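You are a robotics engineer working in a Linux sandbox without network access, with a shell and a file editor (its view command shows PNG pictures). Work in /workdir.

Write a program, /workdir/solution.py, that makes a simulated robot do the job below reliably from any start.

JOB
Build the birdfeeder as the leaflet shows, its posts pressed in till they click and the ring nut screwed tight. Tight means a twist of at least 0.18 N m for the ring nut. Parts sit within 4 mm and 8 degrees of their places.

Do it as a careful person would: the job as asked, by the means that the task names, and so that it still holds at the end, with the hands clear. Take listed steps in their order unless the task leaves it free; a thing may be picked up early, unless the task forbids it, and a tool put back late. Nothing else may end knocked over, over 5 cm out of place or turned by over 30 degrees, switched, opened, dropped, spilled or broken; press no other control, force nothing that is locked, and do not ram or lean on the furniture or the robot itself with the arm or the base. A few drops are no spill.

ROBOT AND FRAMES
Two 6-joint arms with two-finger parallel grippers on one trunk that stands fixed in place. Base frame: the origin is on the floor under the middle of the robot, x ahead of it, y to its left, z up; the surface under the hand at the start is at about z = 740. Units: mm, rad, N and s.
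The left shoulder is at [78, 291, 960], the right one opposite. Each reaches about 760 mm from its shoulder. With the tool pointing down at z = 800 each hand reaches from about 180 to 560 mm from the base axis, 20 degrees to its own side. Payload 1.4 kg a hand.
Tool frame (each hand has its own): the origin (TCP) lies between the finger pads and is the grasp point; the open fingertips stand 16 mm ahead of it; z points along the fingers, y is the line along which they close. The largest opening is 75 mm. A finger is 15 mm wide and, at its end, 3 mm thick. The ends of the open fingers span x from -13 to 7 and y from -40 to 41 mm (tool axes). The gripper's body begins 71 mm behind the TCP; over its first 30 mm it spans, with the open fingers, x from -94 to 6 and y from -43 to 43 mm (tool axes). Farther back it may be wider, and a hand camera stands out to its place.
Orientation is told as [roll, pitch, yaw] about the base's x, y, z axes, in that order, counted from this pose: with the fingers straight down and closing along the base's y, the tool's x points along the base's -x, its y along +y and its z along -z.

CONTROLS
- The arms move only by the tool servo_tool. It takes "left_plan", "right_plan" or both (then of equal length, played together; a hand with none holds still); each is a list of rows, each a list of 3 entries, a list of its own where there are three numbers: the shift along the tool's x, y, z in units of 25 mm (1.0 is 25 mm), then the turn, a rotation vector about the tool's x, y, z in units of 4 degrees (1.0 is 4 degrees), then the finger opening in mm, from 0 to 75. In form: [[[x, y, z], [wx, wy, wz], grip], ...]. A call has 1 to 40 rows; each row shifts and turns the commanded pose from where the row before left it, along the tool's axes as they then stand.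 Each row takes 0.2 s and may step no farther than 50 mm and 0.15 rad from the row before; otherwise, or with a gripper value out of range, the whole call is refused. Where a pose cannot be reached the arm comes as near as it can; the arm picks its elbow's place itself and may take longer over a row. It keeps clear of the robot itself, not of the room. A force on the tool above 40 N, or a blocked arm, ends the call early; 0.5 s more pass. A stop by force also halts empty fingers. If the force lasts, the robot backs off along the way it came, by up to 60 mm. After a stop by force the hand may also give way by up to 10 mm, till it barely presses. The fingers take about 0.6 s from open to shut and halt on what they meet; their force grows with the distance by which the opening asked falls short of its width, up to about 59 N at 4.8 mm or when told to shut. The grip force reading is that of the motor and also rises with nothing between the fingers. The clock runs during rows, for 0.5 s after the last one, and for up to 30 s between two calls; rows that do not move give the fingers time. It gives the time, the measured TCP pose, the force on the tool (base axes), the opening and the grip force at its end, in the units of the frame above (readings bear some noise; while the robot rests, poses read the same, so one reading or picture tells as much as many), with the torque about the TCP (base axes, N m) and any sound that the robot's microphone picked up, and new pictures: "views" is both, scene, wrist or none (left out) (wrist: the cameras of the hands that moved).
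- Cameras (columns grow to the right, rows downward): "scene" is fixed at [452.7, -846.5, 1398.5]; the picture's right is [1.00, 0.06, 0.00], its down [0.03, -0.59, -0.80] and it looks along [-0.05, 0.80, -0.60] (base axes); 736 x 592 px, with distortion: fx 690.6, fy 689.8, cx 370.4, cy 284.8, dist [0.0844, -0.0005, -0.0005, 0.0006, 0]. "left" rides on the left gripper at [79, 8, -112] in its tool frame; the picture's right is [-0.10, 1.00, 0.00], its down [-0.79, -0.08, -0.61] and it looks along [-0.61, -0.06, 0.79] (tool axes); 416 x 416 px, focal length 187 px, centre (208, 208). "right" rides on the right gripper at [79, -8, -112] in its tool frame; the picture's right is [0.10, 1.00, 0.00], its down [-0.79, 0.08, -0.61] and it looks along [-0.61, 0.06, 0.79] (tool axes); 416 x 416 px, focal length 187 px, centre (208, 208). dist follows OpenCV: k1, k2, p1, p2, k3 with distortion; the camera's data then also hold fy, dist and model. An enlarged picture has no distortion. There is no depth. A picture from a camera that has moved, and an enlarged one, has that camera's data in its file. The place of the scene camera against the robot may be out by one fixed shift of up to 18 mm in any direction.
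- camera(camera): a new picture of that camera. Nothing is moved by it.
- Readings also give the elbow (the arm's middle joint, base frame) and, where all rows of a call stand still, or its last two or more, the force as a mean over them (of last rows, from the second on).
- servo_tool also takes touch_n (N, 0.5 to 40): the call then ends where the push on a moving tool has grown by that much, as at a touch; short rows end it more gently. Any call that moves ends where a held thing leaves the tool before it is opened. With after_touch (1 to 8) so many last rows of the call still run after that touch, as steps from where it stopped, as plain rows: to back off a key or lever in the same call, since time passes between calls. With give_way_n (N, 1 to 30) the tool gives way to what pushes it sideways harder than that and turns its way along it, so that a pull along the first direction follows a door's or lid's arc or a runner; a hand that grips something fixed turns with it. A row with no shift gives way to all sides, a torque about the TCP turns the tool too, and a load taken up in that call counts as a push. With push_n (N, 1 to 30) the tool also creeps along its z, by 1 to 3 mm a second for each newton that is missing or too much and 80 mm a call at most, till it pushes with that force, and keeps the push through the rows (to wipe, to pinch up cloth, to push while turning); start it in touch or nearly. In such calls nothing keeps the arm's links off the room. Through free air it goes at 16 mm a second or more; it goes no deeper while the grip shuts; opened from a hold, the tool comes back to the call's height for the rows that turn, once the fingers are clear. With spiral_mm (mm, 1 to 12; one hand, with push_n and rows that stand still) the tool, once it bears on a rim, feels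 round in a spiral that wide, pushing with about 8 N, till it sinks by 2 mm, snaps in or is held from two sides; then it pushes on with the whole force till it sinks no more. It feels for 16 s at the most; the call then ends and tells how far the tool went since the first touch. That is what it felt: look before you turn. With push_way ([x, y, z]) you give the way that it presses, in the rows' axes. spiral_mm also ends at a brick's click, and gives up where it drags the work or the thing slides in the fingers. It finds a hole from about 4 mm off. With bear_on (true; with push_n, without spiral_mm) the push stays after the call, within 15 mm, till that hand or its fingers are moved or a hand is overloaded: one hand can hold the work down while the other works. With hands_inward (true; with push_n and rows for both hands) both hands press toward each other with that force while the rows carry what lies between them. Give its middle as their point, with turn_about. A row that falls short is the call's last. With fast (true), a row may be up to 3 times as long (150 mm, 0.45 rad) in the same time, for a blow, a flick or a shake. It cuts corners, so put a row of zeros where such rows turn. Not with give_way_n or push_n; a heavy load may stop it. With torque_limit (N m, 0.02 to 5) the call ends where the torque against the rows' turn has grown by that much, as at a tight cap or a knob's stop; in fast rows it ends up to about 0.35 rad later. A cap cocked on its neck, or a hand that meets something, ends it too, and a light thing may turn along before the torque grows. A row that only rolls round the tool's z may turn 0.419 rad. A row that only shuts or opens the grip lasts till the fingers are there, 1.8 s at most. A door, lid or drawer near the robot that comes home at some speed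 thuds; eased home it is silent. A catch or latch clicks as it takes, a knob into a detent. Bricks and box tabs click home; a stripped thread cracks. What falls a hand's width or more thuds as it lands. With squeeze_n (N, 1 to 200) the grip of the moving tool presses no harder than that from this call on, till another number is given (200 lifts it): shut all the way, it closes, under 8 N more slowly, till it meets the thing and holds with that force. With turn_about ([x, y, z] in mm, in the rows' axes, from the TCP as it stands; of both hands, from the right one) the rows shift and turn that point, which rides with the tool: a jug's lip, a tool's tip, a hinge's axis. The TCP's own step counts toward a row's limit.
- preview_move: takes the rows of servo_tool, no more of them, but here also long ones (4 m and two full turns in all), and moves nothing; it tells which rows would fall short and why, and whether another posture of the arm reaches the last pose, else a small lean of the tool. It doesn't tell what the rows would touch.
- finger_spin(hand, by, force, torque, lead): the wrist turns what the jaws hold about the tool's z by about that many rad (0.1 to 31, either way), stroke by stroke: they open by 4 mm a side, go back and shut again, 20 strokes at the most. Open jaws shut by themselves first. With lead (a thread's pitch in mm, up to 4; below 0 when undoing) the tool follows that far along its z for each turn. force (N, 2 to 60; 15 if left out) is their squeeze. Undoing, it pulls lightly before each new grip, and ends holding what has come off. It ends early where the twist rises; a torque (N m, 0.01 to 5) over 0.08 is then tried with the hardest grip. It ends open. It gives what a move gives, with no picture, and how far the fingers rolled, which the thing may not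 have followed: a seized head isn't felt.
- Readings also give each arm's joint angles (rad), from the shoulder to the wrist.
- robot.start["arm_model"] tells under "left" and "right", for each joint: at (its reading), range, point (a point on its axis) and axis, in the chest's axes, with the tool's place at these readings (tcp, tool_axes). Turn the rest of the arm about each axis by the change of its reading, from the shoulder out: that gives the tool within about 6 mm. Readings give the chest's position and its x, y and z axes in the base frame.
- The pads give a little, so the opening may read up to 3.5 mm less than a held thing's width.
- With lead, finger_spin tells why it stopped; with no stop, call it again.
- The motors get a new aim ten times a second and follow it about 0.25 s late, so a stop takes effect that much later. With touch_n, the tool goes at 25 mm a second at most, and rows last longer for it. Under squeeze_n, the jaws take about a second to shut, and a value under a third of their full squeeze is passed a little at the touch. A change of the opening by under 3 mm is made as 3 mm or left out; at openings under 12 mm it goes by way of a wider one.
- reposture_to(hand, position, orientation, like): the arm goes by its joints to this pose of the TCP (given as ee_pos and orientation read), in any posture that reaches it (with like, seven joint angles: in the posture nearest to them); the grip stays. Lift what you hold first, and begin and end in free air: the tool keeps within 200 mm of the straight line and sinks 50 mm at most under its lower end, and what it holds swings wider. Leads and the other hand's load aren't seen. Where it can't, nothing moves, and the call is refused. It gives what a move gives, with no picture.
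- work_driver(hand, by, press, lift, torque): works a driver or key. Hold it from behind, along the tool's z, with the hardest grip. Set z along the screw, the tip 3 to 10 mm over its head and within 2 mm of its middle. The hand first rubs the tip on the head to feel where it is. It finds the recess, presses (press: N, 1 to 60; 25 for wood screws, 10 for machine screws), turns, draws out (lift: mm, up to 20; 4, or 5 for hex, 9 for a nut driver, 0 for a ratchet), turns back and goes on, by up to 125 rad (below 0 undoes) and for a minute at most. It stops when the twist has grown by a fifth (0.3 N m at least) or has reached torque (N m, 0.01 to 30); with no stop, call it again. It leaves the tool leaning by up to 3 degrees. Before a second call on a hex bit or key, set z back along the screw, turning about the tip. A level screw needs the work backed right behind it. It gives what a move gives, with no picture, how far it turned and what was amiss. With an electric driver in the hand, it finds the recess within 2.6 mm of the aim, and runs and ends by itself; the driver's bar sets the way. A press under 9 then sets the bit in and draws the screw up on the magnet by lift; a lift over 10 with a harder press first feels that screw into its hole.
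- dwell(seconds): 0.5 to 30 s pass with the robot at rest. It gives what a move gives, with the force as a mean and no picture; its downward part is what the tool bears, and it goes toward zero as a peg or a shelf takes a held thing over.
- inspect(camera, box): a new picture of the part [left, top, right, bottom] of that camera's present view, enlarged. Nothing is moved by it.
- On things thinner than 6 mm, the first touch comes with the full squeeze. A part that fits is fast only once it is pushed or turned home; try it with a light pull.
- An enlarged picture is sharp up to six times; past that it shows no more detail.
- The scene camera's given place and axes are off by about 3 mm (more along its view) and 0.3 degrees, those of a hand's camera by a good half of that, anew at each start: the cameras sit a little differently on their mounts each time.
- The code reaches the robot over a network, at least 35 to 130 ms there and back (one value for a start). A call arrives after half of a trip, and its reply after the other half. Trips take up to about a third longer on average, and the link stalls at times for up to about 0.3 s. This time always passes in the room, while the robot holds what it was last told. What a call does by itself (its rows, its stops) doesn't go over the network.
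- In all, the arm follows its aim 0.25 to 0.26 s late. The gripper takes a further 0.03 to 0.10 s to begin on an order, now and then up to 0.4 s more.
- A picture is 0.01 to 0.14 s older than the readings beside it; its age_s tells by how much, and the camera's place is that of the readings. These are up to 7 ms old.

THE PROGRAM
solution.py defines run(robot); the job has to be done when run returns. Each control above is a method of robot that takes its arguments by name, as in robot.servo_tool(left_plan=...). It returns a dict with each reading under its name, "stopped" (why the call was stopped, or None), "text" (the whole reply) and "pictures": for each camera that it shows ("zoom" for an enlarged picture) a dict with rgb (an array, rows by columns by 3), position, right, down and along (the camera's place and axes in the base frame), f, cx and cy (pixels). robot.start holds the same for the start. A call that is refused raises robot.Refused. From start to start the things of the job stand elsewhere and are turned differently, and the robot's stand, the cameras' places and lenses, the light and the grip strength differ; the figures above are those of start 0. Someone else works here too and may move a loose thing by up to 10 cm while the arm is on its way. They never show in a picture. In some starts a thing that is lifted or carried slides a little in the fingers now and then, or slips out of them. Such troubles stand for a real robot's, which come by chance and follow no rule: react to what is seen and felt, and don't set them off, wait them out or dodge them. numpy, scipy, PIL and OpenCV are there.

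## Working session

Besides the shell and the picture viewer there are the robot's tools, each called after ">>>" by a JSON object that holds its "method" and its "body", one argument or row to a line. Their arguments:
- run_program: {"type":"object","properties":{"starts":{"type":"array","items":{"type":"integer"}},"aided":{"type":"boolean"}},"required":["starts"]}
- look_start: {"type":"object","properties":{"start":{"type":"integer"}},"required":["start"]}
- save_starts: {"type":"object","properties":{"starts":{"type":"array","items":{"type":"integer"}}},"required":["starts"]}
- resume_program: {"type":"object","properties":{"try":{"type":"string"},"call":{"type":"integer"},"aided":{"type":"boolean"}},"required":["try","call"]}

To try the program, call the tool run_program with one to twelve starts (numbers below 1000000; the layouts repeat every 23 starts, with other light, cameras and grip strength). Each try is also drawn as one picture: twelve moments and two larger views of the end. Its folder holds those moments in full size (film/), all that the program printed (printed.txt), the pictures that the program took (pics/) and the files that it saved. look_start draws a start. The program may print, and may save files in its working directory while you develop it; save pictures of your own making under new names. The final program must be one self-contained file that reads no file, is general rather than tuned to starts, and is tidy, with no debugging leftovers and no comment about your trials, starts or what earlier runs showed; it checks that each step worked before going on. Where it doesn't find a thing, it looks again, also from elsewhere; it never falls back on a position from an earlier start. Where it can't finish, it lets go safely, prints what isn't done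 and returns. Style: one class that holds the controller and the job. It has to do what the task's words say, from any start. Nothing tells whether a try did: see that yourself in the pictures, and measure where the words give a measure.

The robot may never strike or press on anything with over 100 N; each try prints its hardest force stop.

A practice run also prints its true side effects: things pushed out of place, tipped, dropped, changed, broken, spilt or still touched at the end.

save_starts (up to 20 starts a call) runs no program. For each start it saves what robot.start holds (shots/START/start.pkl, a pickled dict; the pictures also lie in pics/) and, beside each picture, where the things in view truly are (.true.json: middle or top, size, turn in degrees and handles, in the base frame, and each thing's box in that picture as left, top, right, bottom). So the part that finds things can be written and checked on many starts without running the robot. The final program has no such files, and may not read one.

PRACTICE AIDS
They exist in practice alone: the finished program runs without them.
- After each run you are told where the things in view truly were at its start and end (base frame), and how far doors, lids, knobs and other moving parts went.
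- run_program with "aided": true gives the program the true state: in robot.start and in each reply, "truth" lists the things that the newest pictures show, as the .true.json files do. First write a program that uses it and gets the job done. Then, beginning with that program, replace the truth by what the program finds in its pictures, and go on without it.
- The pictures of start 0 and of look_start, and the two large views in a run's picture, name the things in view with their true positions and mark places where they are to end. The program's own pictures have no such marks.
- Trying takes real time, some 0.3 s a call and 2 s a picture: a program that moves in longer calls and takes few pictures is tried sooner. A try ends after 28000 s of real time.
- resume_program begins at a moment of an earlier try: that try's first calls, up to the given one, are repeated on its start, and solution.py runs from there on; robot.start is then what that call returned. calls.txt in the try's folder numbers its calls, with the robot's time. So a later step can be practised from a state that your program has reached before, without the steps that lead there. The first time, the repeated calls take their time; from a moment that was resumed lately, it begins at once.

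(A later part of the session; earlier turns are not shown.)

>>> {"method": "run_program", "body": {
  "starts": [80,81,82,83,84,85,86,87,88,89]
}}

```text
start 80: the program ran to its end; ended at 713 s after 396 calls; force stops 0; side effects: none; picture: runs/068_start80/film.png
truly, at the start (base frame, mm): birdfeeder base middle [415.0, 9.0, 851.0], turned -89.0 degrees; seed cone middle [369.0, 177.0, 761.0], turned -167.0 degrees; amber pane middle [428.0, -225.0, 798.0], turned -89.0 degrees; bird perch middle [263.0, -76.0, 761.0], turned 101.0 degrees; amber pane middle [430.0, -349.0, 798.0], turned -89.0 degrees; bird perch middle [544.0, -250.0, 761.0], turned 92.0 degrees; amber pane middle [376.0, -226.0, 798.0], turned -89.0 degrees; bird perch middle [415.0, -504.0, 761.0], turned -79.0 degrees; amber pane middle [378.0, -350.0, 798.0], turned -89.0 degrees; bird perch middle [221.0, -413.0, 761.0], turned 36.0 degrees; jelly cup middle [281.0, 177.0, 753.0], turned 175.0 degrees; jelly cup middle [590.0, 200.0, 753.0], turned 13.0 degrees; top frame middle [298.0, 367.0, 746.0], turned -61.0 degrees; birdfeeder roof middle [533.0, 365.0, 773.0], turned -109.0 degrees; roof washer middle [221.0, 159.0, 742.0], turned -169.0 degrees; corner post middle [484.0, -181.0, 812.0], turned -89.0 degrees
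truly, at the end (base frame, mm): birdfeeder base middle [415.0, 8.0, 851.0], turned -89.0 degrees; seed cone middle [415.0, 8.0, 769.0], turned -75.0 degrees; amber pane middle [428.0, -225.0, 798.0], turned -89.0 degrees; bird perch middle [263.0, -76.0, 761.0], turned 101.0 degrees; amber pane middle [430.0, -349.0, 798.0], turned -89.0 degrees; bird perch middle [544.0, -250.0, 761.0], turned 92.0 degrees; amber pane middle [376.0, -226.0, 798.0], turned -89.0 degrees; bird perch middle [415.0, -504.0, 761.0], turned -79.0 degrees; amber pane middle [378.0, -350.0, 798.0], turned -89.0 degrees; bird perch middle [221.0, -413.0, 761.0], turned 36.0 degrees; jelly cup middle [281.0, 177.0, 753.0], turned 175.0 degrees; jelly cup middle [590.0, 200.0, 753.0], turned 13.0 degrees; top frame middle [298.0, 367.0, 746.0], turned -61.0 degrees; birdfeeder roof middle [533.0, 365.0, 773.0], turned -109.0 degrees; roof washer middle [221.0, 159.0, 742.0], turned -169.0 degrees; corner post middle [484.0, -181.0, 812.0], turned -89.0 degrees
Setback: the left arm was stopped on its way.
Setback: the right arm was stopped on its way.
Setback: the post was not gripped well.
Setback: the post was not gripped well.
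Setback: the post was not gripped well.
Setback: the post cannot be seen in the hand.
Setback: the post was not where it had been.
Setback: the post was not where it had been.
Setback: the post was not where it had been.
Setback: the post was not where it had been.
Setback: the post was not where it had been.
Setback: the post was not where it had been.
Setback: the post was not where it had been.
Not done: 3 of the parts "post" not put in; 4 of the parts "pane" not put in; 2 of the parts "cup" not put in; 4 of the parts "perch" not put in; 1 of the parts "frame" not put in; 1 of the parts "roof" not put in; 1 of the parts "washer" not put in; 1 of the parts "nut" not put in; the ring nut is not screwed tight.

start 81: the program ran to its end; ended at 1278 s after 998 calls; force stops 0; side effects: none; picture: runs/068_start81/film.png
truly, at the start (base frame, mm): birdfeeder base middle [440.0, -37.0, 851.0], turned -88.0 degrees; seed cone middle [606.0, 152.0, 761.0], turned -121.0 degrees; amber pane middle [463.0, -279.0, 798.0], turned -92.0 degrees; bird perch middle [357.0, -267.0, 765.0], turned -92.0 degrees; amber pane middle [458.0, -403.0, 798.0], turned -92.0 degrees; bird perch middle [659.0, -441.0, 761.0], turned -143.0 degrees; amber pane middle [411.0, -277.0, 798.0], turned -92.0 degrees; bird perch middle [230.0, -202.0, 761.0], turned 91.0 degrees; amber pane middle [406.0, -401.0, 798.0], turned -92.0 degrees; bird perch middle [373.0, -562.0, 761.0], turned -23.0 degrees; jelly cup middle [602.0, 35.0, 753.0], turned 63.0 degrees; jelly cup middle [499.0, 166.0, 753.0], turned 129.0 degrees; top frame middle [326.0, 238.0, 746.0], turned 41.0 degrees; birdfeeder roof middle [567.0, 331.0, 773.0], turned -81.0 degrees; roof washer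 middle [314.0, 453.0, 742.0], turned 149.0 degrees; corner post middle [521.0, -238.0, 812.0], turned -92.0 degrees
truly, at the end (base frame, mm): birdfeeder base middle [441.0, -36.0, 851.0], turned -88.0 degrees; seed cone middle [441.0, -35.0, 769.0], turned -134.0 degrees; amber pane middle [486.0, -34.0, 818.0], turned -88.0 degrees; bird perch middle [356.0, -267.0, 766.0], turned -92.0 degrees; amber pane middle [439.0, 9.0, 818.0], turned 2.0 degrees; bird perch middle [659.0, -441.0, 761.0], turned -143.0 degrees; amber pane middle [220.0, -281.0, 741.0], turned -94.0 degrees; bird perch middle [230.0, -202.0, 761.0], turned 91.0 degrees; amber pane middle [442.0, -81.0, 818.0], turned 2.0 degrees; bird perch middle [373.0, -562.0, 761.0], turned -23.0 degrees; jelly cup middle [602.0, 35.0, 753.0], turned 63.0 degrees; jelly cup middle [499.0, 166.0, 753.0], turned 129.0 degrees; top frame middle [326.0, 238.0, 746.0], turned 41.0 degrees; birdfeeder roof middle [567.0, 331.0, 773.0], turned -81.0 degrees; roof washer middle [314.0, 453.0, 742.0], turned 149.0 degrees; corner post middle [394.0, 8.0, 816.0], turned 2.0 degrees
Setback: the right arm was stopped on its way.
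Setback: the right hand met something.
Setback: the right hand met something.
Setback: the right hand met something.
Setback: the other hand cannot take the post.
Setback: the right arm was stopped on its way.
Setback: the pane was not where it had been.
Setback: the pane cannot be brought to its place.
Setback: the pane cannot be brought to its place.
Setback: the pane cannot be brought to its place.
Setback: the pane cannot be brought to its place.
Setback: the pane cannot be brought to its place.
Setback: the pane cannot be brought to its place.
Setback: the pane cannot be brought to its place.
Not done: 1 of the parts "pane" not put in; 2 of the parts "cup" not put in; 4 of the parts "perch" not put in; 1 of the parts "frame" not put in; 1 of the parts "roof" not put in; 1 of the parts "washer" not put in; 1 of the parts "nut" not put in; the ring nut is not screwed tight.

start 82: the program ran to its end; ended at 1785 s after 1122 calls; force stops 0; side effects: none; picture: runs/068_start82/film.png
truly, at the start (base frame, mm): birdfeeder base middle [417.0, 86.0, 851.0], turned -84.0 degrees; seed cone middle [273.0, 298.0, 761.0], turned -72.0 degrees; amber pane middle [423.0, -183.0, 798.0], turned -90.0 degrees; bird perch middle [365.0, -76.0, 761.0], turned 10.0 degrees; amber pane middle [423.0, -307.0, 798.0], turned -90.0 degrees; bird perch middle [239.0, -257.0, 764.0], turned 142.0 degrees; amber pane middle [371.0, -183.0, 798.0], turned -90.0 degrees; bird perch middle [224.0, -126.0, 761.0], turned -60.0 degrees; amber pane middle [371.0, -307.0, 798.0], turned -90.0 degrees; bird perch middle [466.0, -447.0, 761.0], turned 150.0 degrees; jelly cup middle [432.0, 280.0, 753.0], turned -6.0 degrees; jelly cup middle [209.0, 58.0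, 753.0], turned 47.0 degrees; top frame middle [296.0, 458.0, 746.0], turned 173.0 degrees; birdfeeder roof middle [565.0, 435.0, 773.0], turned 148.0 degrees; roof washer middle [205.0, 180.0, 742.0], turned 38.0 degrees; corner post middle [480.0, -140.0, 812.0], turned -90.0 degrees
truly, at the end (base frame, mm): birdfeeder base middle [418.0, 85.0, 851.0], turned -84.0 degrees; amber pane middle [422.0, 40.0, 818.0], turned -174.0 degrees; bird perch middle [524.0, 97.0, 769.0], turned -84.0 degrees; bird perch middle [311.0, 74.0, 769.0], turned -84.0 degrees; amber pane middle [462.0, 90.0, 818.0], turned -84.0 degrees; bird perch middle [406.0, 192.0, 769.0], turned 6.0 degrees; amber pane middle [413.0, 130.0, 818.0], turned 6.0 degrees; bird perch middle [430.0, -21.0, 769.0], turned -174.0 degrees; jelly cup middle [349.0, -3.0, 761.0], turned -104.0 degrees; jelly cup middle [331.0, 155.0, 761.0], turned 143.0 degrees; top frame middle [442.0, 227.0, 779.0], turned 66.0 degrees; birdfeeder roof middle [565.0, 435.0, 773.0], turned 148.0 degrees; roof washer middle [205.0, 180.0, 742.0], turned 38.0 degrees; corner post middle [467.0, 45.0, 816.0], turned -84.0 degrees; corner post middle [457.0, 135.0, 816.0], turned -84.0 degrees; corner post middle [368.0, 125.0, 816.0], turned -83.0 degrees
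Setback: the cone was not where it had been.
Setback: the left arm was stopped on its way.
Setback: the left arm was stopped on its way.
Setback: a frame cannot be found.
Setback: a frame cannot be found.
Not done: 1 of the parts "frame" not put in; 1 of the parts "roof" not put in; 1 of the parts "washer" not put in; 1 of the parts "nut" not put in; the ring nut is not screwed tight.

start 83: the program ran to its end; ended at 3228 s after 1595 calls; force stops 0; side effects: none; picture: runs/068_start83/film.png
truly, at the start (base frame, mm): birdfeeder base middle [340.0, 2.0, 851.0], turned -93.0 degrees; seed cone middle [570.0, -64.0, 761.0], turned -33.0 degrees; amber pane middle [436.0, -226.0, 798.0], turned -77.0 degrees; bird perch middle [331.0, -242.0, 765.0], turned -77.0 degrees; amber pane middle [464.0, -347.0, 798.0], turned -77.0 degrees; bird perch middle [595.0, -216.0, 761.0], turned -100.0 degrees; amber pane middle [385.0, -238.0, 798.0], turned -77.0 degrees; bird perch middle [223.0, -290.0, 746.0], turned -68.0 degrees; amber pane middle [413.0, -358.0, 798.0], turned -77.0 degrees; bird perch middle [306.0, -453.0, 761.0], turned -31.0 degrees; jelly cup middle [522.0, 42.0, 753.0], turned -95.0 degrees; jelly cup middle [557.0, 220.0, 753.0], turned 118.0 degrees; top frame middle [351.0, 336.0, 746.0], turned 27.0 degrees; birdfeeder roof middle [558.0, 450.0, 773.0], turned -102.0 degrees; roof washer middle [632.0, 47.0, 742.0], turned 77.0 degrees; corner post middle [482.0, -171.0, 812.0], turned -77.0 degrees
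truly, at the end (base frame, mm): birdfeeder base middle [342.0, 10.0, 851.0], turned -95.0 degrees; seed cone middle [342.0, 9.0, 769.0], turned -29.0 degrees; amber pane middle [297.0, 8.0, 813.0], turned -93.0 degrees; bird perch middle [449.0, 1.0, 769.0], turned 86.0 degrees; amber pane middle [345.0, 55.0, 818.0], turned -5.0 degrees; bird perch middle [409.0, -520.0, 761.0], turned 0.0 degrees; amber pane middle [329.0, -38.0, 813.0], turned -177.0 degrees; bird perch middle [235.0, 18.0, 769.0], turned -94.0 degrees; amber pane middle [387.0, 6.0, 818.0], turned 86.0 degrees; bird perch middle [351.0, 116.0, 769.0], turned -5.0 degrees; jelly cup middle [414.0, -75.0, 761.0], turned -109.0 degrees; jelly cup middle [256.0, -61.0, 761.0], turned -96.0 degrees; top frame middle [351.0, 336.0, 746.0], turned 27.0 degrees; birdfeeder roof middle [558.0, 450.0, 773.0], turned -102.0 degrees; roof washer middle [632.0, 47.0, 742.0], turned 77.0 degrees; corner post middle [390.0, 51.0, 816.0], turned -5.0 degrees
Setback: the right arm was stopped on its way.
Setback: the right arm was stopped on its way.
Setback: the pane has swung in the hand.
Setback: the pane does not go in.
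Setback: the right hand is held back.
Setback: the right hand is held back.
Setback: the right hand is held back.
Setback: the cup does not sit well.
Setback: the cup was not where it had been.
Setback: there is no free way for the left hand.
Setback: there is no free way for the left hand.
Setback: there is no free way for the left hand.
Setback: there is no free way for the left hand.
Setback: the feeder is not where it had been.
Setback: the base was not where it had been.
Setback: the base was not where it had been.
Setback: the base was not where it had been.
Setback: the base was not where it had been.
Setback: the base was not where it had been.
Setback: the base was not where it had been.
Setback: the base was not where it had been.
Setback: the base was not where it had been.
Setback: the base was not where it had been.
Setback: the base was not where it had been.
Setback: the base was not where it had been.
Setback: the base was not where it had been.
Setback: the base was not where it had been.
Setback: the base was not where it had been.
Setback: the base was not where it had been.
Setback: the base was not where it had been.
Setback: the base was not where it had been.
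Setback: the base was not where it had been.
Setback: the base was not where it had been.
Setback: the base was not where it had been.
Setback: the base was not where it had been.
Setback: the base was not where it had been.
Setback: the base was not where it had been.
Setback: the base was not where it had been.
Setback: the base was not where it had been.
Setback: the base was not where it had been.
Setback: the base was not where it had been.
Setback: the base was not where it had been.
Setback: the base was not where it had been.
Setback: the base was not where it had been.
Setback: the base was not where it had been.
Setback: the base was not where it had been.
Setback: the base was not where it had been.
Setback: the base was not where it had been.
Setback: the base was not where it had been.
Setback: the base was not where it had been.
Not done: a post may not sit well in its place; 1 of the parts "perch" not put in; 1 of the parts "frame" not put in; 1 of the parts "roof" not put in; 1 of the parts "washer" not put in; 1 of the parts "nut" not put in; the ring nut is not screwed tight.
EXC

start 84: the program ran to its end; ended at 985 s after 531 calls; force stops 0; side effects: none; picture: runs/068_start84/film.png
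truly, at the start (base frame, mm): birdfeeder base middle [485.0, 150.0, 851.0], turned -90.0 degrees; seed cone middle [662.0, 229.0, 761.0], turned -149.0 degrees; amber pane middle [523.0, -83.0, 798.0], turned -90.0 degrees; bird perch middle [672.0, -244.0, 761.0], turned -140.0 degrees; amber pane middle [523.0, -207.0, 798.0], turned -90.0 degrees; bird perch middle [542.0, -371.0, 761.0], turned -104.0 degrees; amber pane middle [471.0, -83.0, 798.0], turned -90.0 degrees; bird perch middle [314.0, 180.0, 761.0], turned 125.0 degrees; amber pane middle [471.0, -207.0, 798.0], turned -90.0 degrees; bird perch middle [309.0, -44.0, 761.0], turned -59.0 degrees; jelly cup middle [529.0, 326.0, 753.0], turned 84.0 degrees; jelly cup middle [310.0, 324.0, 753.0], turned -17.0 degrees; top frame middle [360.0, 537.0, 746.0], turned -73.0 degrees; birdfeeder roof middle [583.0, 558.0, 773.0], turned 123.0 degrees; roof washer middle [315.0, 270.0, 742.0], turned 3.0 degrees; corner post middle [580.0, -40.0, 812.0], turned -90.0 degrees
truly, at the end (base frame, mm): birdfeeder base middle [485.0, 150.0, 851.0], turned -90.0 degrees; seed cone middle [485.0, 150.0, 769.0], turned -69.0 degrees; amber pane middle [523.0, -83.0, 798.0], turned -90.0 degrees; bird perch middle [672.0, -244.0, 761.0], turned -140.0 degrees; amber pane middle [523.0, -207.0, 798.0], turned -90.0 degrees; bird perch middle [542.0, -371.0, 761.0], turned -104.0 degrees; amber pane middle [471.0, -83.0, 798.0], turned -90.0 degrees; bird perch middle [314.0, 180.0, 761.0], turned 125.0 degrees; amber pane middle [471.0, -207.0, 798.0], turned -90.0 degrees; jelly cup middle [529.0, 326.0, 753.0], turned 84.0 degrees; jelly cup middle [310.0, 324.0, 753.0], turned -17.0 degrees; top frame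 middle [360.0, 537.0, 746.0], turned -73.0 degrees; birdfeeder roof middle [583.0, 558.0, 773.0], turned 123.0 degrees; roof washer middle [315.0, 270.0, 742.0], turned 3.0 degrees; corner post middle [570.0, -76.0, 823.0], turned -87.0 degrees; corner post middle [579.0, -116.0, 813.0], turned -90.0 degrees
Setback: the cone did not stay in its place.
Setback: the cone did not come up with the hand.
Setback: the post was not gripped well.
Setback: the left arm was stopped on its way.
Setback: the post was not gripped well.
Setback: the rack was not where it had been.
Setback: the post cannot be found.
Not done: 3 of the parts "post" not put in; 4 of the parts "pane" not put in; 2 of the parts "cup" not put in; 4 of the parts "perch" not put in; 1 of the parts "frame" not put in; 1 of the parts "roof" not put in; 1 of the parts "washer" not put in; 1 of the parts "nut" not put in; the ring nut is not screwed tight.

start 85: the program ran to its end; ended at 1591 s after 936 calls; force stops 0; side effects: none; picture: runs/068_start85/film.png
truly, at the start (base frame, mm): birdfeeder base middle [435.0, -50.0, 851.0], turned -90.0 degrees; seed cone middle [267.0, 51.0, 761.0], turned -95.0 degrees; amber pane middle [483.0, -285.0, 798.0], turned -90.0 degrees; bird perch middle [257.0, -467.0, 761.0], turned -119.0 degrees; amber pane middle [483.0, -409.0, 798.0], turned -90.0 degrees; bird perch middle [351.0, -516.0, 761.0], turned 118.0 degrees; amber pane middle [431.0, -285.0, 798.0], turned -90.0 degrees; bird perch middle [608.0, -260.0, 761.0], turned 85.0 degrees; amber pane middle [431.0, -409.0, 798.0], turned -90.0 degrees; bird perch middle [487.0, -524.0, 761.0], turned -177.0 degrees; jelly cup middle [593.0, 44.0, 753.0], turned -2.0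 degrees; jelly cup middle [599.0, -150.0, 753.0], turned -142.0 degrees; top frame middle [290.0, 325.0, 746.0], turned -86.0 degrees; birdfeeder roof middle [497.0, 217.0, 773.0], turned -12.0 degrees; roof washer middle [283.0, 116.0, 742.0], turned 11.0 degrees; corner post middle [541.0, -242.0, 812.0], turned -90.0 degrees
truly, at the end (base frame, mm): 
Setback: the right arm was stopped on its way.
Setback: the right arm was stopped on its way.
Setback: the right arm was stopped on its way.
Setback: a cup cannot be found.
Setback: a cup cannot be found.
Not done: 1 of the parts "cup" not put in; 4 of the parts "perch" not put in; 1 of the parts "frame" not put in; 1 of the parts "roof" not put in; 1 of the parts "washer" not put in; 1 of the parts "nut" not put in; the ring nut is not screwed tight.

start 86: the program ran to its end; ended at 1400 s after 750 calls; force stops 0; side effects: none; picture: runs/068_start86/film.png
truly, at the start (base frame, mm): birdfeeder base middle [481.0, 0.0, 851.0], turned -90.0 degrees; seed cone middle [508.0, 186.0, 761.0], turned -112.0 degrees; amber pane middle [490.0, -238.0, 798.0], turned -94.0 degrees; bird perch middle [385.0, -222.0, 765.0], turned -94.0 degrees; amber pane middle [481.0, -362.0, 798.0], turned -94.0 degrees; bird perch middle [610.0, -252.0, 761.0], turned -93.0 degrees; amber pane middle [439.0, -234.0, 798.0], turned -94.0 degrees; bird perch middle [305.0, 75.0, 761.0], turned 126.0 degrees; amber pane middle [429.0, -358.0, 798.0], turned -94.0 degrees; bird perch middle [729.0, -374.0, 761.0], turned -108.0 degrees; jelly cup middle [649.0, 86.0, 753.0], turned 87.0 degrees; jelly cup middle [355.0, 163.0, 753.0], turned -149.0 degrees; top frame middle [367.0, 428.0, 746.0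], turned 106.0 degrees; birdfeeder roof middle [578.0, 358.0, 773.0], turned 64.0 degrees; roof washer middle [289.0, 166.0, 742.0], turned 125.0 degrees; corner post middle [551.0, -200.0, 812.0], turned -94.0 degrees
truly, at the end (base frame, mm): birdfeeder base middle [475.0, -9.0, 851.0], turned -92.0 degrees; seed cone middle [475.0, -9.0, 769.0], turned -101.0 degrees; amber pane middle [490.0, -238.0, 798.0], turned -94.0 degrees; bird perch middle [385.0, -222.0, 765.0], turned -94.0 degrees; amber pane middle [481.0, -362.0, 798.0], turned -94.0 degrees; bird perch middle [610.0, -252.0, 761.0], turned -93.0 degrees; amber pane middle [439.0, -234.0, 798.0], turned -94.0 degrees; bird perch middle [263.0, 11.0, 746.0], turned 154.0 degrees; amber pane middle [429.0, -358.0, 798.0], turned -94.0 degrees; bird perch middle [729.0, -374.0, 761.0], turned -108.0 degrees; jelly cup middle [649.0, 86.0, 753.0], turned 87.0 degrees; top frame middle [367.0, 428.0, 746.0], turned 106.0 degrees; birdfeeder roof middle [578.0, 358.0, 773.0], turned 64.0 degrees; corner post middle [551.0, -200.0, 812.0], turned -94.0 degrees; corner post middle [545.0, -269.0, 812.0], turned -94.0 degrees; corner post middle [277.0, 123.0, 749.0], turned 31.0 degrees
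Setback: the left arm was stopped on its way.
Setback: the cone did not come up with the hand.
Setback: the cone has swung in the hand.
Setback: the base was not where it had been.
Setback: the right arm was stopped on its way.
Setback: the post cannot be found.
Setback: the post was not gripped well.
Setback: there is no free way for the right hand.
Setback: the post was not where it had been.
Setback: the post was not where it had been.
Setback: the post was not where it had been.
Setback: the post was not where it had been.
Setback: the post was not where it had been.
Setback: the post was not where it had been.
Setback: the post was not where it had been.
Setback: the post was not where it had been.
Not done: 3 of the parts "post" not put in; 4 of the parts "pane" not put in; 2 of the parts "cup" not put in; 4 of the parts "perch" not put in; 1 of the parts "frame" not put in; 1 of the parts "roof" not put in; 1 of the parts "washer" not put in; 1 of the parts "nut" not put in; the ring nut is not screwed tight.

start 87: the program ran to its end; ended at 652 s after 351 calls; force stops 0; side effects: none; picture: runs/068_start87/film.png
truly, at the start (base frame, mm): birdfeeder base middle [517.0, 70.0, 851.0], turned -178.0 degrees; seed cone middle [513.0, 254.0, 761.0], turned -97.0 degrees; amber pane middle [500.0, -190.0, 798.0], turned -95.0 degrees; bird perch middle [396.0, -172.0, 765.0], turned -95.0 degrees; amber pane middle [489.0, -314.0, 798.0], turned -95.0 degrees; bird perch middle [623.0, -166.0, 761.0], turned 86.0 degrees; amber pane middle [449.0, -185.0, 798.0], turned -95.0 degrees; bird perch middle [342.0, 35.0, 761.0], turned 124.0 degrees; amber pane middle [437.0, -309.0, 798.0], turned -95.0 degrees; bird perch middle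 [270.0, -345.0, 761.0], turned -88.0 degrees; jelly cup middle [644.0, 275.0, 753.0], turned -39.0 degrees; jelly cup middle [379.0, 249.0, 753.0], turned 53.0 degrees; top frame middle [304.0, 467.0, 746.0], turned 126.0 degrees; birdfeeder roof middle [503.0, 393.0, 773.0], turned 88.0 degrees; roof washer middle [266.0, 76.0, 742.0], turned -143.0 degrees; corner post middle [561.0, -153.0, 812.0], turned -95.0 degrees
truly, at the end (base frame, mm): birdfeeder base middle [520.0, 67.0, 851.0], turned -179.0 degrees; seed cone middle [520.0, 67.0, 769.0], turned -97.0 degrees; amber pane middle [500.0, -190.0, 798.0], turned -95.0 degrees; bird perch middle [396.0, -172.0, 765.0], turned -95.0 degrees; amber pane middle [489.0, -314.0, 798.0], turned -95.0 degrees; bird perch middle [623.0, -166.0, 761.0], turned 86.0 degrees; amber pane middle [449.0, -185.0, 798.0], turned -95.0 degrees; bird perch middle [342.0, 35.0, 761.0], turned 124.0 degrees; amber pane middle [437.0, -309.0, 798.0], turned -95.0 degrees; bird perch middle [270.0, -345.0, 761.0], turned -88.0 degrees; jelly cup middle [644.0, 275.0, 753.0], turned -39.0 degrees; jelly cup middle [379.0, 249.0, 753.0], turned 53.0 degrees; top frame middle [304.0, 467.0, 746.0], turned 126.0 degrees; birdfeeder roof middle [503.0, 393.0, 773.0], turned 88.0 degrees; corner post middle [645.0, 218.0, 749.0], turned -94.0 degrees; corner post middle [554.0, -223.0, 812.0], turned -95.0 degrees
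Setback: the left arm was stopped on its way.
Setback: the left arm was stopped on its way.
Setback: the post cannot be brought to its place.
Setback: the post cannot be brought to its place.
Setback: the post cannot be brought to its place.
Setback: the post cannot be brought to its place.
Setback: the post cannot be brought to its place.
Setback: the post cannot be brought to its place.
Not done: 4 of the parts "post" not put in; 4 of the parts "pane" not put in; 2 of the parts "cup" not put in; 4 of the parts "perch" not put in; 1 of the parts "frame" not put in; 1 of the parts "roof" not put in; 1 of the parts "washer" not put in; 1 of the parts "nut" not put in; the ring nut is not screwed tight.

start 88: the program ran to its end; ended at 772 s after 352 calls; force stops 0; side effects: none; picture: runs/068_start88/film.png
truly, at the start (base frame, mm): birdfeeder base middle [435.0, 0.0, 851.0], turned -90.0 degrees; seed cone middle [511.0, 165.0, 761.0], turned 0.0 degrees; amber pane middle [473.0, -233.0, 798.0], turned -90.0 degrees; bird perch middle [255.0, -106.0, 761.0], turned -140.0 degrees; amber pane middle [473.0, -357.0, 798.0], turned -90.0 degrees; bird perch middle [661.0, -364.0, 761.0], turned -12.0 degrees; amber pane middle [421.0, -233.0, 798.0], turned -90.0 degrees; bird perch middle [614.0, -282.0, 761.0], turned 135.0 degrees; amber pane middle [421.0, -357.0, 798.0], turned -90.0 degrees; bird perch middle [572.0, -511.0, 761.0], turned -165.0 degrees; jelly cup middle [363.0, 168.0, 753.0], turned -31.0 degrees; jelly cup middle [279.0, 1.0, 753.0], turned -97.0 degrees; top frame middle [320.0, 369.0, 746.0], turned -15.0 degrees; birdfeeder roof middle [528.0, 339.0, 773.0], turned -118.0 degrees; roof washer middle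 [246.0, 56.0, 742.0], turned 175.0 degrees; corner post middle [530.0, -190.0, 812.0], turned -90.0 degrees
truly, at the end (base frame, mm): 
Setback: the right arm was stopped on its way.
Setback: the post cannot be brought to its place.
Setback: the post cannot be brought to its place.
Setback: the post cannot be brought to its place.
Setback: the post cannot be brought to its place.
Setback: the post cannot be brought to its place.
Setback: the post cannot be brought to its place.
Not done: 4 of the parts "post" not put in; 4 of the parts "pane" not put in; 2 of the parts "cup" not put in; 4 of the parts "perch" not put in; 1 of the parts "frame" not put in; 1 of the parts "roof" not put in; 1 of the parts "washer" not put in; 1 of the parts "nut" not put in; the ring nut is not screwed tight.

start 89: the program ran to its end; ended at 1138 s after 612 calls; force stops 0; side effects: none; picture: runs/068_start89/film.png
truly, at the start (base frame, mm): birdfeeder base middle [428.0, 15.0, 851.0], turned -90.0 degrees; seed cone middle [532.0, 182.0, 761.0], turned 175.0 degrees; amber pane middle [468.0, -225.0, 798.0], turned -90.0 degrees; bird perch middle [250.0, -331.0, 761.0], turned 68.0 degrees; amber pane middle [468.0, -349.0, 798.0], turned -90.0 degrees; bird perch middle [598.0, -277.0, 761.0], turned -76.0 degrees; amber pane middle [416.0, -225.0, 798.0], turned -90.0 degrees; bird perch middle [312.0, -357.0, 765.0], turned -89.0 degrees; amber pane middle [416.0, -349.0, 798.0], turned -90.0 degrees; bird perch middle [418.0, -516.0, 761.0], turned -175.0 degrees; jelly cup middle [313.0, 224.0, 753.0], turned 88.0 degrees; jelly cup middle [258.0, 152.0, 753.0], turned 43.0 degrees; top frame middle [305.0, 442.0, 746.0], turned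 1.0 degrees; birdfeeder roof middle [553.0, 409.0, 773.0], turned -42.0 degrees; roof washer middle [376.0, 293.0, 742.0], turned -18.0 degrees; corner post middle [525.0, -181.0, 812.0], turned -90.0 degrees
truly, at the end (base frame, mm): birdfeeder base middle [431.0, 18.0, 851.0], turned -91.0 degrees; seed cone middle [431.0, 18.0, 769.0], turned 142.0 degrees; amber pane middle [468.0, -225.0, 798.0], turned -90.0 degrees; bird perch middle [250.0, -331.0, 761.0], turned 68.0 degrees; amber pane middle [468.0, -349.0, 798.0], turned -90.0 degrees; bird perch middle [598.0, -277.0, 761.0], turned -76.0 degrees; amber pane middle [416.0, -225.0, 798.0], turned -90.0 degrees; bird perch middle [312.0, -357.0, 765.0], turned -89.0 degrees; amber pane middle [416.0, -349.0, 798.0], turned -90.0 degrees; bird perch middle [418.0, -516.0, 761.0], turned -175.0 degrees; jelly cup middle [313.0, 224.0, 753.0], turned 88.0 degrees; jelly cup middle [258.0, 152.0, 753.0], turned 43.0 degrees; top frame middle [305.0, 442.0, 746.0], turned 1.0 degrees; birdfeeder roof middle [553.0, 409.0, 773.0], turned -42.0 degrees; roof washer middle [376.0, 293.0, 742.0], turned -18.0 degrees; corner post middle [264.0, -33.0, 749.0], turned 164.0 degrees
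Setback: the right arm was stopped on its way.
Setback: the post was not where it had been.
Setback: the right hand is held back.
Setback: the right hand met something.
Setback: the right arm was stopped on its way.
Setback: the post was not where it had been.
Setback: there is no free way for the left hand.
Setback: the post was not where it had been.
Setback: the post was not gripped well.
Setback: the post was not gripped well.
Setback: the post was not gripped well.
Setback: the post was not gripped well.
Setback: the post was not gripped well.
Not done: 1 of the parts "post" not put in; 4 of the parts "pane" not put in; 2 of the parts "cup" not put in; 4 of the parts "perch" not put in; 1 of the parts "frame" not put in; 1 of the parts "roof" not put in; 1 of the parts "washer" not put in; 1 of the parts "nut" not put in; the ring nut is not screwed tight.
```

```bash
cd /workdir && ls && wc -l src/*.py && ls runs | tail -15 && cat build.sh
```

```text
__pycache__
build.sh
dev
feas.sh
idst.py
mm.py
mont.py
mv.py
pics
resume.txt
runs
sc.py
shots
sl.sh
sm.py
solution.py
src
start0
sv.py
top.sh
   197 src/a_geom.py
   278 src/b_models.py
   357 src/c_vision.py
   240 src/d_plan.py
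   488 src/e_class.py
   449 src/f_job.py
    90 src/g_nut.py
   236 src/h_main.py
  2335 total
064_start78
064_start79
065_start71
066_start71
067_start71
068_start80
068_start81
068_start82
068_start83
068_start84
068_start85
068_start86
068_start87
068_start88
068_start89
#!/bin/bash
# build.sh [experiment]  -> solution.py
cd /workdir
if [ -z "$1" ]; then cat src/[a-z]_*.py > solution.py; else cat src/[a-z]_*.py dev/tail.py dev/x_$1.py > solution.py; fi
python3 -m py_compile solution.py && wc -l solution.py
```

```bash
cd /workdir && cp -r src dev/src068 && cat src/h_main.py
```

```text
    # ------------------------------------------------------------ the whole job

    def detour(self, thing, places, least=-np.inf):
        """The best way to bring a thing to where it can be taken on to the places with more than the least merit.
        A perch that stands on its head is only tipped over."""
        relays = []
        if thing.pose[2, 2] < -0.9:
            tipped = shift(z=16) @ thing.pose @ shift(z=36) @ about(0, radians([-40, 40])) @ shift(z=-36)
            return self.plan([thing], inv(self.base.pose) @ tipped)
        for arm in self.arms:
            spots, onward = self.stopovers(thing, places, arm)
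            count = min((onward > least).sum(), 150 if fallen(thing) else 40)
            relays.append(self.plan([thing], spots[:count], bonus=onward[:count], arms=[arm]))
        return max(relays, key=lambda plan: plan.value)

    def eased(self, plan):
        """The plan or, if it would stretch the arm out, a detour after which the part can be gripped better."""
        thing, elbow = plan.thing, joints_for(plan.arm.model, self.base.pose @ plan.place @ plan.grip)[2]
        if elbow < 0.68 and thing.holder is None and thing.takes < 2:
            detour = self.detour(thing, plan.place @ KINDS[thing.kind].turns, plan.value + 4)
            return detour if detour.thing else plan
        return plan

    def choose(self, kind):
        """What to do next with a part of this kind. The far and the awkward seats are filled first, and a part
        is kept back for a seat that it can only be taken to once the other parts are out of the way.
        A part that has fallen over goes first, while there is a choice of seats."""
        loose, places = [thing for thing in self.all_of(kind) if thing.holder is not self.base], self.places(kind)
        urgent = [thing for thing in loose if fallen(thing)]
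        askew = [thing for thing in loose if self.on_feeder(thing)]
        plans = [self.plan(askew or urgent or loose, turns, kind) for turns in places]
        kept = [self.plan(loose, turns, kind, without=loose).thing
                for turns, plan in zip(places, plans) if not plan.thing and not urgent + askew]
        free = [thing for thing in loose if not any(thing is other for other in kept)]
        for options in [self.plan(free, turns, kind) for turns in places if len(free) < len(loose)], plans:
            if any(plan.thing for plan in options):
                return self.eased(min((plan for plan in options if plan.thing),
                                      key=lambda plan: plan.value - 0.05 * (self.base.pose @ plan.place)[0, 3]))
        for thing in askew or urgent or [thing for thing in loose if thing.holder is None]:
            detour = self.detour(thing, np.vstack(places))
            if detour.thing:
                return detour
        for thing in loose:
            thing.lost = thing.holder is None
        raise RuntimeError('the %s cannot be brought to its place' % kind)

    def redirect(self, plan, places, kind=None, bonus=0):
        """Sends the load to the best of the places, now that it is known how it lies in the fingers."""
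        value, release = place_merits(plan.arm.model, plan.thing.grip[None], np.array([plan.width]),
                                      self.base.pose @ places, self.obstacles(), kind)
        value = value[0] + bonus + self.whim(len(places))
        if np.isfinite(value).any():
            plan.place, plan.release, plan.relay = places[value.argmax()], release[0, value.argmax()], kind is None
        return np.isfinite(value).any()

    def replan(self, plan, kind):
        """Chooses anew where the load is to go: to a seat if it is of this kind or, if that keeps failing,
        to where it can be taken afresh. A pane cannot be laid down."""
        if plan.thing.kind == kind:
            places = np.vstack(self.places(kind))
            if (self.failures < 4 or kind == 'pane') and self.redirect(plan, places, kind) or kind == 'pane':
                return
            spots, onward = self.stopovers(plan.thing, places, plan.arm)
            if self.redirect(plan, spots, bonus=onward):
                return
        self.redirect(plan, self.free_spots(plan.thing))

    def put_in(self, plan):
        """Brings the load into its seat; a cup needs no pushing. What slips out over its seat may fall into it."""
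        kind = plan.thing.kind
        try:
            self.line_up(plan)
            self.enter(plan)
            if kind != 'cup':
                self.lower(plan)
        except RuntimeError:
            if self.holding(plan) or norm(self.offset(plan)[:2]) > 40:
                raise
        clicked = kind == 'post' and self.holding(plan) and any(self.press(plan) for _ in range(3))
        self.let_go(plan)
        if not clicked:
            self.confirm(plan)

    def in_the_way(self, way):
        """The things that the feeder would meet if it were shifted so."""
        def room(thing, share):
            balls = placed_balls(inv(shift(*share * way) @ self.base.pose) @ thing.pose, balls_of(SHAPES[thing.kind]))
            return (distance(SHAPES['base'], balls[:, :3]) - balls[:, 3]).min()

        return [thing for thing in self.things[1:] if thing.holder is None and not thing.lost
                and min(room(thing, share) for share in (0.3, 0.65, 1)) < min(room(thing, 0) - 1, 6)]

    def rim_grip(self, way):
        """The best arm and grip on the base's rim for shifting the feeder so."""
        tools = self.base.pose @ RIM_GRIPS
        ends = (tools, self.obstacles()), (shift(*way) @ tools, self.obstacles(None, *self.whole(self.base)[1]))
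        value = np.array([np.min([merit(arm.model, shift(z=height) @ end, RIM_OPENING, obstacles)
                                  for end, obstacles in ends for height in (0, 25, HOVER)], 0) for arm in self.arms])
        value += self.whim(len(tools)) - np.abs(np.cross((tools - self.base.pose)[:, :3, 3], unit(way))[:, 2]) / 20
        if not np.isfinite(value).any():
            raise RuntimeError('the rim of the base cannot be reached')
        arm, grip = np.unravel_index(value.argmax(), value.shape)
        return self.arms[arm], RIM_GRIPS[grip]

    def draw(self, way):
        """Shifts the feeder over the table by its rim."""
        arm, grip = self.rim_grip(way)
        self.park(self.other(arm))
        arm.opening = RIM_OPENING
        self.travel(arm, self.base.pose @ shift(z=HOVER) @ grip)
        self.move(self.base, self.base_seen(arm, grip[:3, 3]))
        for height in (18, 0):
            self.step(arm, self.base.pose @ shift(z=height) @ grip)
        self.set_fingers(arm, 0, 30)
        self.play(arm, [arm.aim] * 2)
        if not 11 < self.width(arm) < 19:
            raise RuntimeError('the rim of the base was not gripped well')
        start = self.tool(arm)
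        self.glide(arm, shift(*way) @ arm.aim, 4)
        self.move(self.base, shift(*(self.tool(arm) - start)[:2, 3]) @ self.base.pose)
        self.set_fingers(arm, RIM_OPENING)
        self.reach(arm, shift(z=HOVER) @ self.tool(arm), 12)
        self.find_base(arm)

    def draw_nearer(self, urgent):
        """Draws the feeder toward the robot if there is room. If it is urgent, parts in the way are laid aside."""
        ways = [np.array([-share * self.too_far(), aside, 0])
                for share in (1, 0.8, 0.6) for aside in (0, -15, 15, -30, 30)]
        way = min(ways, key=lambda way: sum(1 if thing.kind in KINDS else 9 for thing in self.in_the_way(way)))
        for thing in self.in_the_way(way):
            plan = urgent and thing.kind in KINDS and self.plan([thing], self.free_spots(thing))
            if not plan or not plan.thing:
                return
            self.take(plan)
            self.set_down(plan)
        self.draw(way)

    def install(self, kind):
        """Takes a part of this kind and brings it to its seat, or to where it can be taken better."""
        if not self.places(kind):
            return
        if self.failures:
            self.find_base(self.free_arm(self.base.pose[:3, 3]))
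        if any(arm.load for arm in self.arms):
            self.replan(self.task, kind)
        else:
            lost = [thing for thing in self.things if thing.lost]
            if not self.search(['base', 'rack', kind], lost[0].pose[:2, 3] if lost else (400, 0)):
                raise RuntimeError('a %s cannot be found' % kind)
            if self.too_far() and self.failures < 4:
                self.draw_nearer(kind == 'perch')
            self.task = self.choose(kind)
            self.take(self.task)
        aloft = self.task.place[2, 3] > 100
        (self.put_in if not self.task.relay else self.hand_over if aloft else self.set_down)(self.task)

    def fill(self, kind):
        """Fills all the seats for this kind of part."""
        for _ in range(2 * len(seats(kind)) + 5):
            if not self.places(kind):
                return
            self.persist(self.install, kind)
        raise GivenUp()

    def fasten(self):
        """Screws the nut tight. After setbacks, first makes sure of the feeder and that the nut is still on it."""
        if self.failures:
            self.find_base(self.free_arm(self.base.pose[:3, 3]))
        if self.failures > 1 and self.all_of('nut'):
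            self.strayed(self.all_of('nut')[0])
        self.fill('nut')
        self.screw(self.all_of('nut')[0])

    def withdraw(self):
        """Lays down what a hand still holds, if need be right below it, and brings both hands clear."""
        plan = self.task
        if any(arm.load for arm in self.arms):
            if self.failures < 3 and self.redirect(plan, self.free_spots(plan.thing)):
                self.park(self.other(plan.arm))
                self.set_down(plan)
            else:
                self.reach(plan.arm, rested(plan.thing.kind, self.load_pose(plan.arm)) @ plan.thing.grip, 6, touch_n=10)
                plan.place, plan.relay = inv(self.base.pose) @ self.load_pose(plan.arm), True
                self.let_go(plan)
        for arm in self.arms:
            self.park(arm)

    def recover(self):
        """Brings the hands into free air after a step has failed, and notes a load that is gone.
        What slips out right above its slot in the rack is first looked for there."""
        for arm in self.arms:
            thing = arm.load
            if thing and not self.holding(self.task):
                if self.task.source and norm((self.load_pose(arm) - thing.pose)[:2, 3]) < 15:
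                    thing.holder = self.task.source
                else:
                    thing.pose, thing.lost = rested(thing.kind, self.load_pose(arm)), True
                thing.grip = arm.load = None
            elif thing and norm((thing.grip - self.task.grip)[:3, 3]) > 12:
                thing.grip = self.task.grip
            if not arm.load and arm.opening < 1 < self.width(arm):
                self.set_fingers(arm, opening_for(self.width(arm)))
            rise = arm.free_height - self.tool(arm)[2, 3]
            if rise > 10:
                self.reach(arm, shift(z=rise) @ self.tool(arm), 10, touch_n=20)

    def persist(self, step, *arguments):
        """Tries a step till it works, and gives up after several setbacks."""
        for self.failures in range(7):
            try:
                return step(*arguments)
            except (RuntimeError, ValueError, IndexError, cv2.error, self.robot.Refused) as trouble:
                print('Setback: %s.' % trouble)
                self.recover()
        raise GivenUp()

    def build(self):
        try:
            self.persist(self.survey)
            for kind in KINDS:
                self.fill(kind)
            self.persist(self.fasten)
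        except GivenUp:
            self.flaws += ['%d of the parts "%s" not put in' % (len(self.places(kind)), kind)
                           for kind in KINDS if self.places(kind)] if self.all_of('base') else ['nothing is built']
            self.flaws.append('the ring nut is not screwed tight')
        try:
            self.persist(self.withdraw)
        except GivenUp:
            self.flaws.append('the hands are not drawn back')
        print('Not done: %s.' % '; '.join(self.flaws) if self.flaws else 'The birdfeeder is built.')


def run(robot):
    Builder(robot).build()
```

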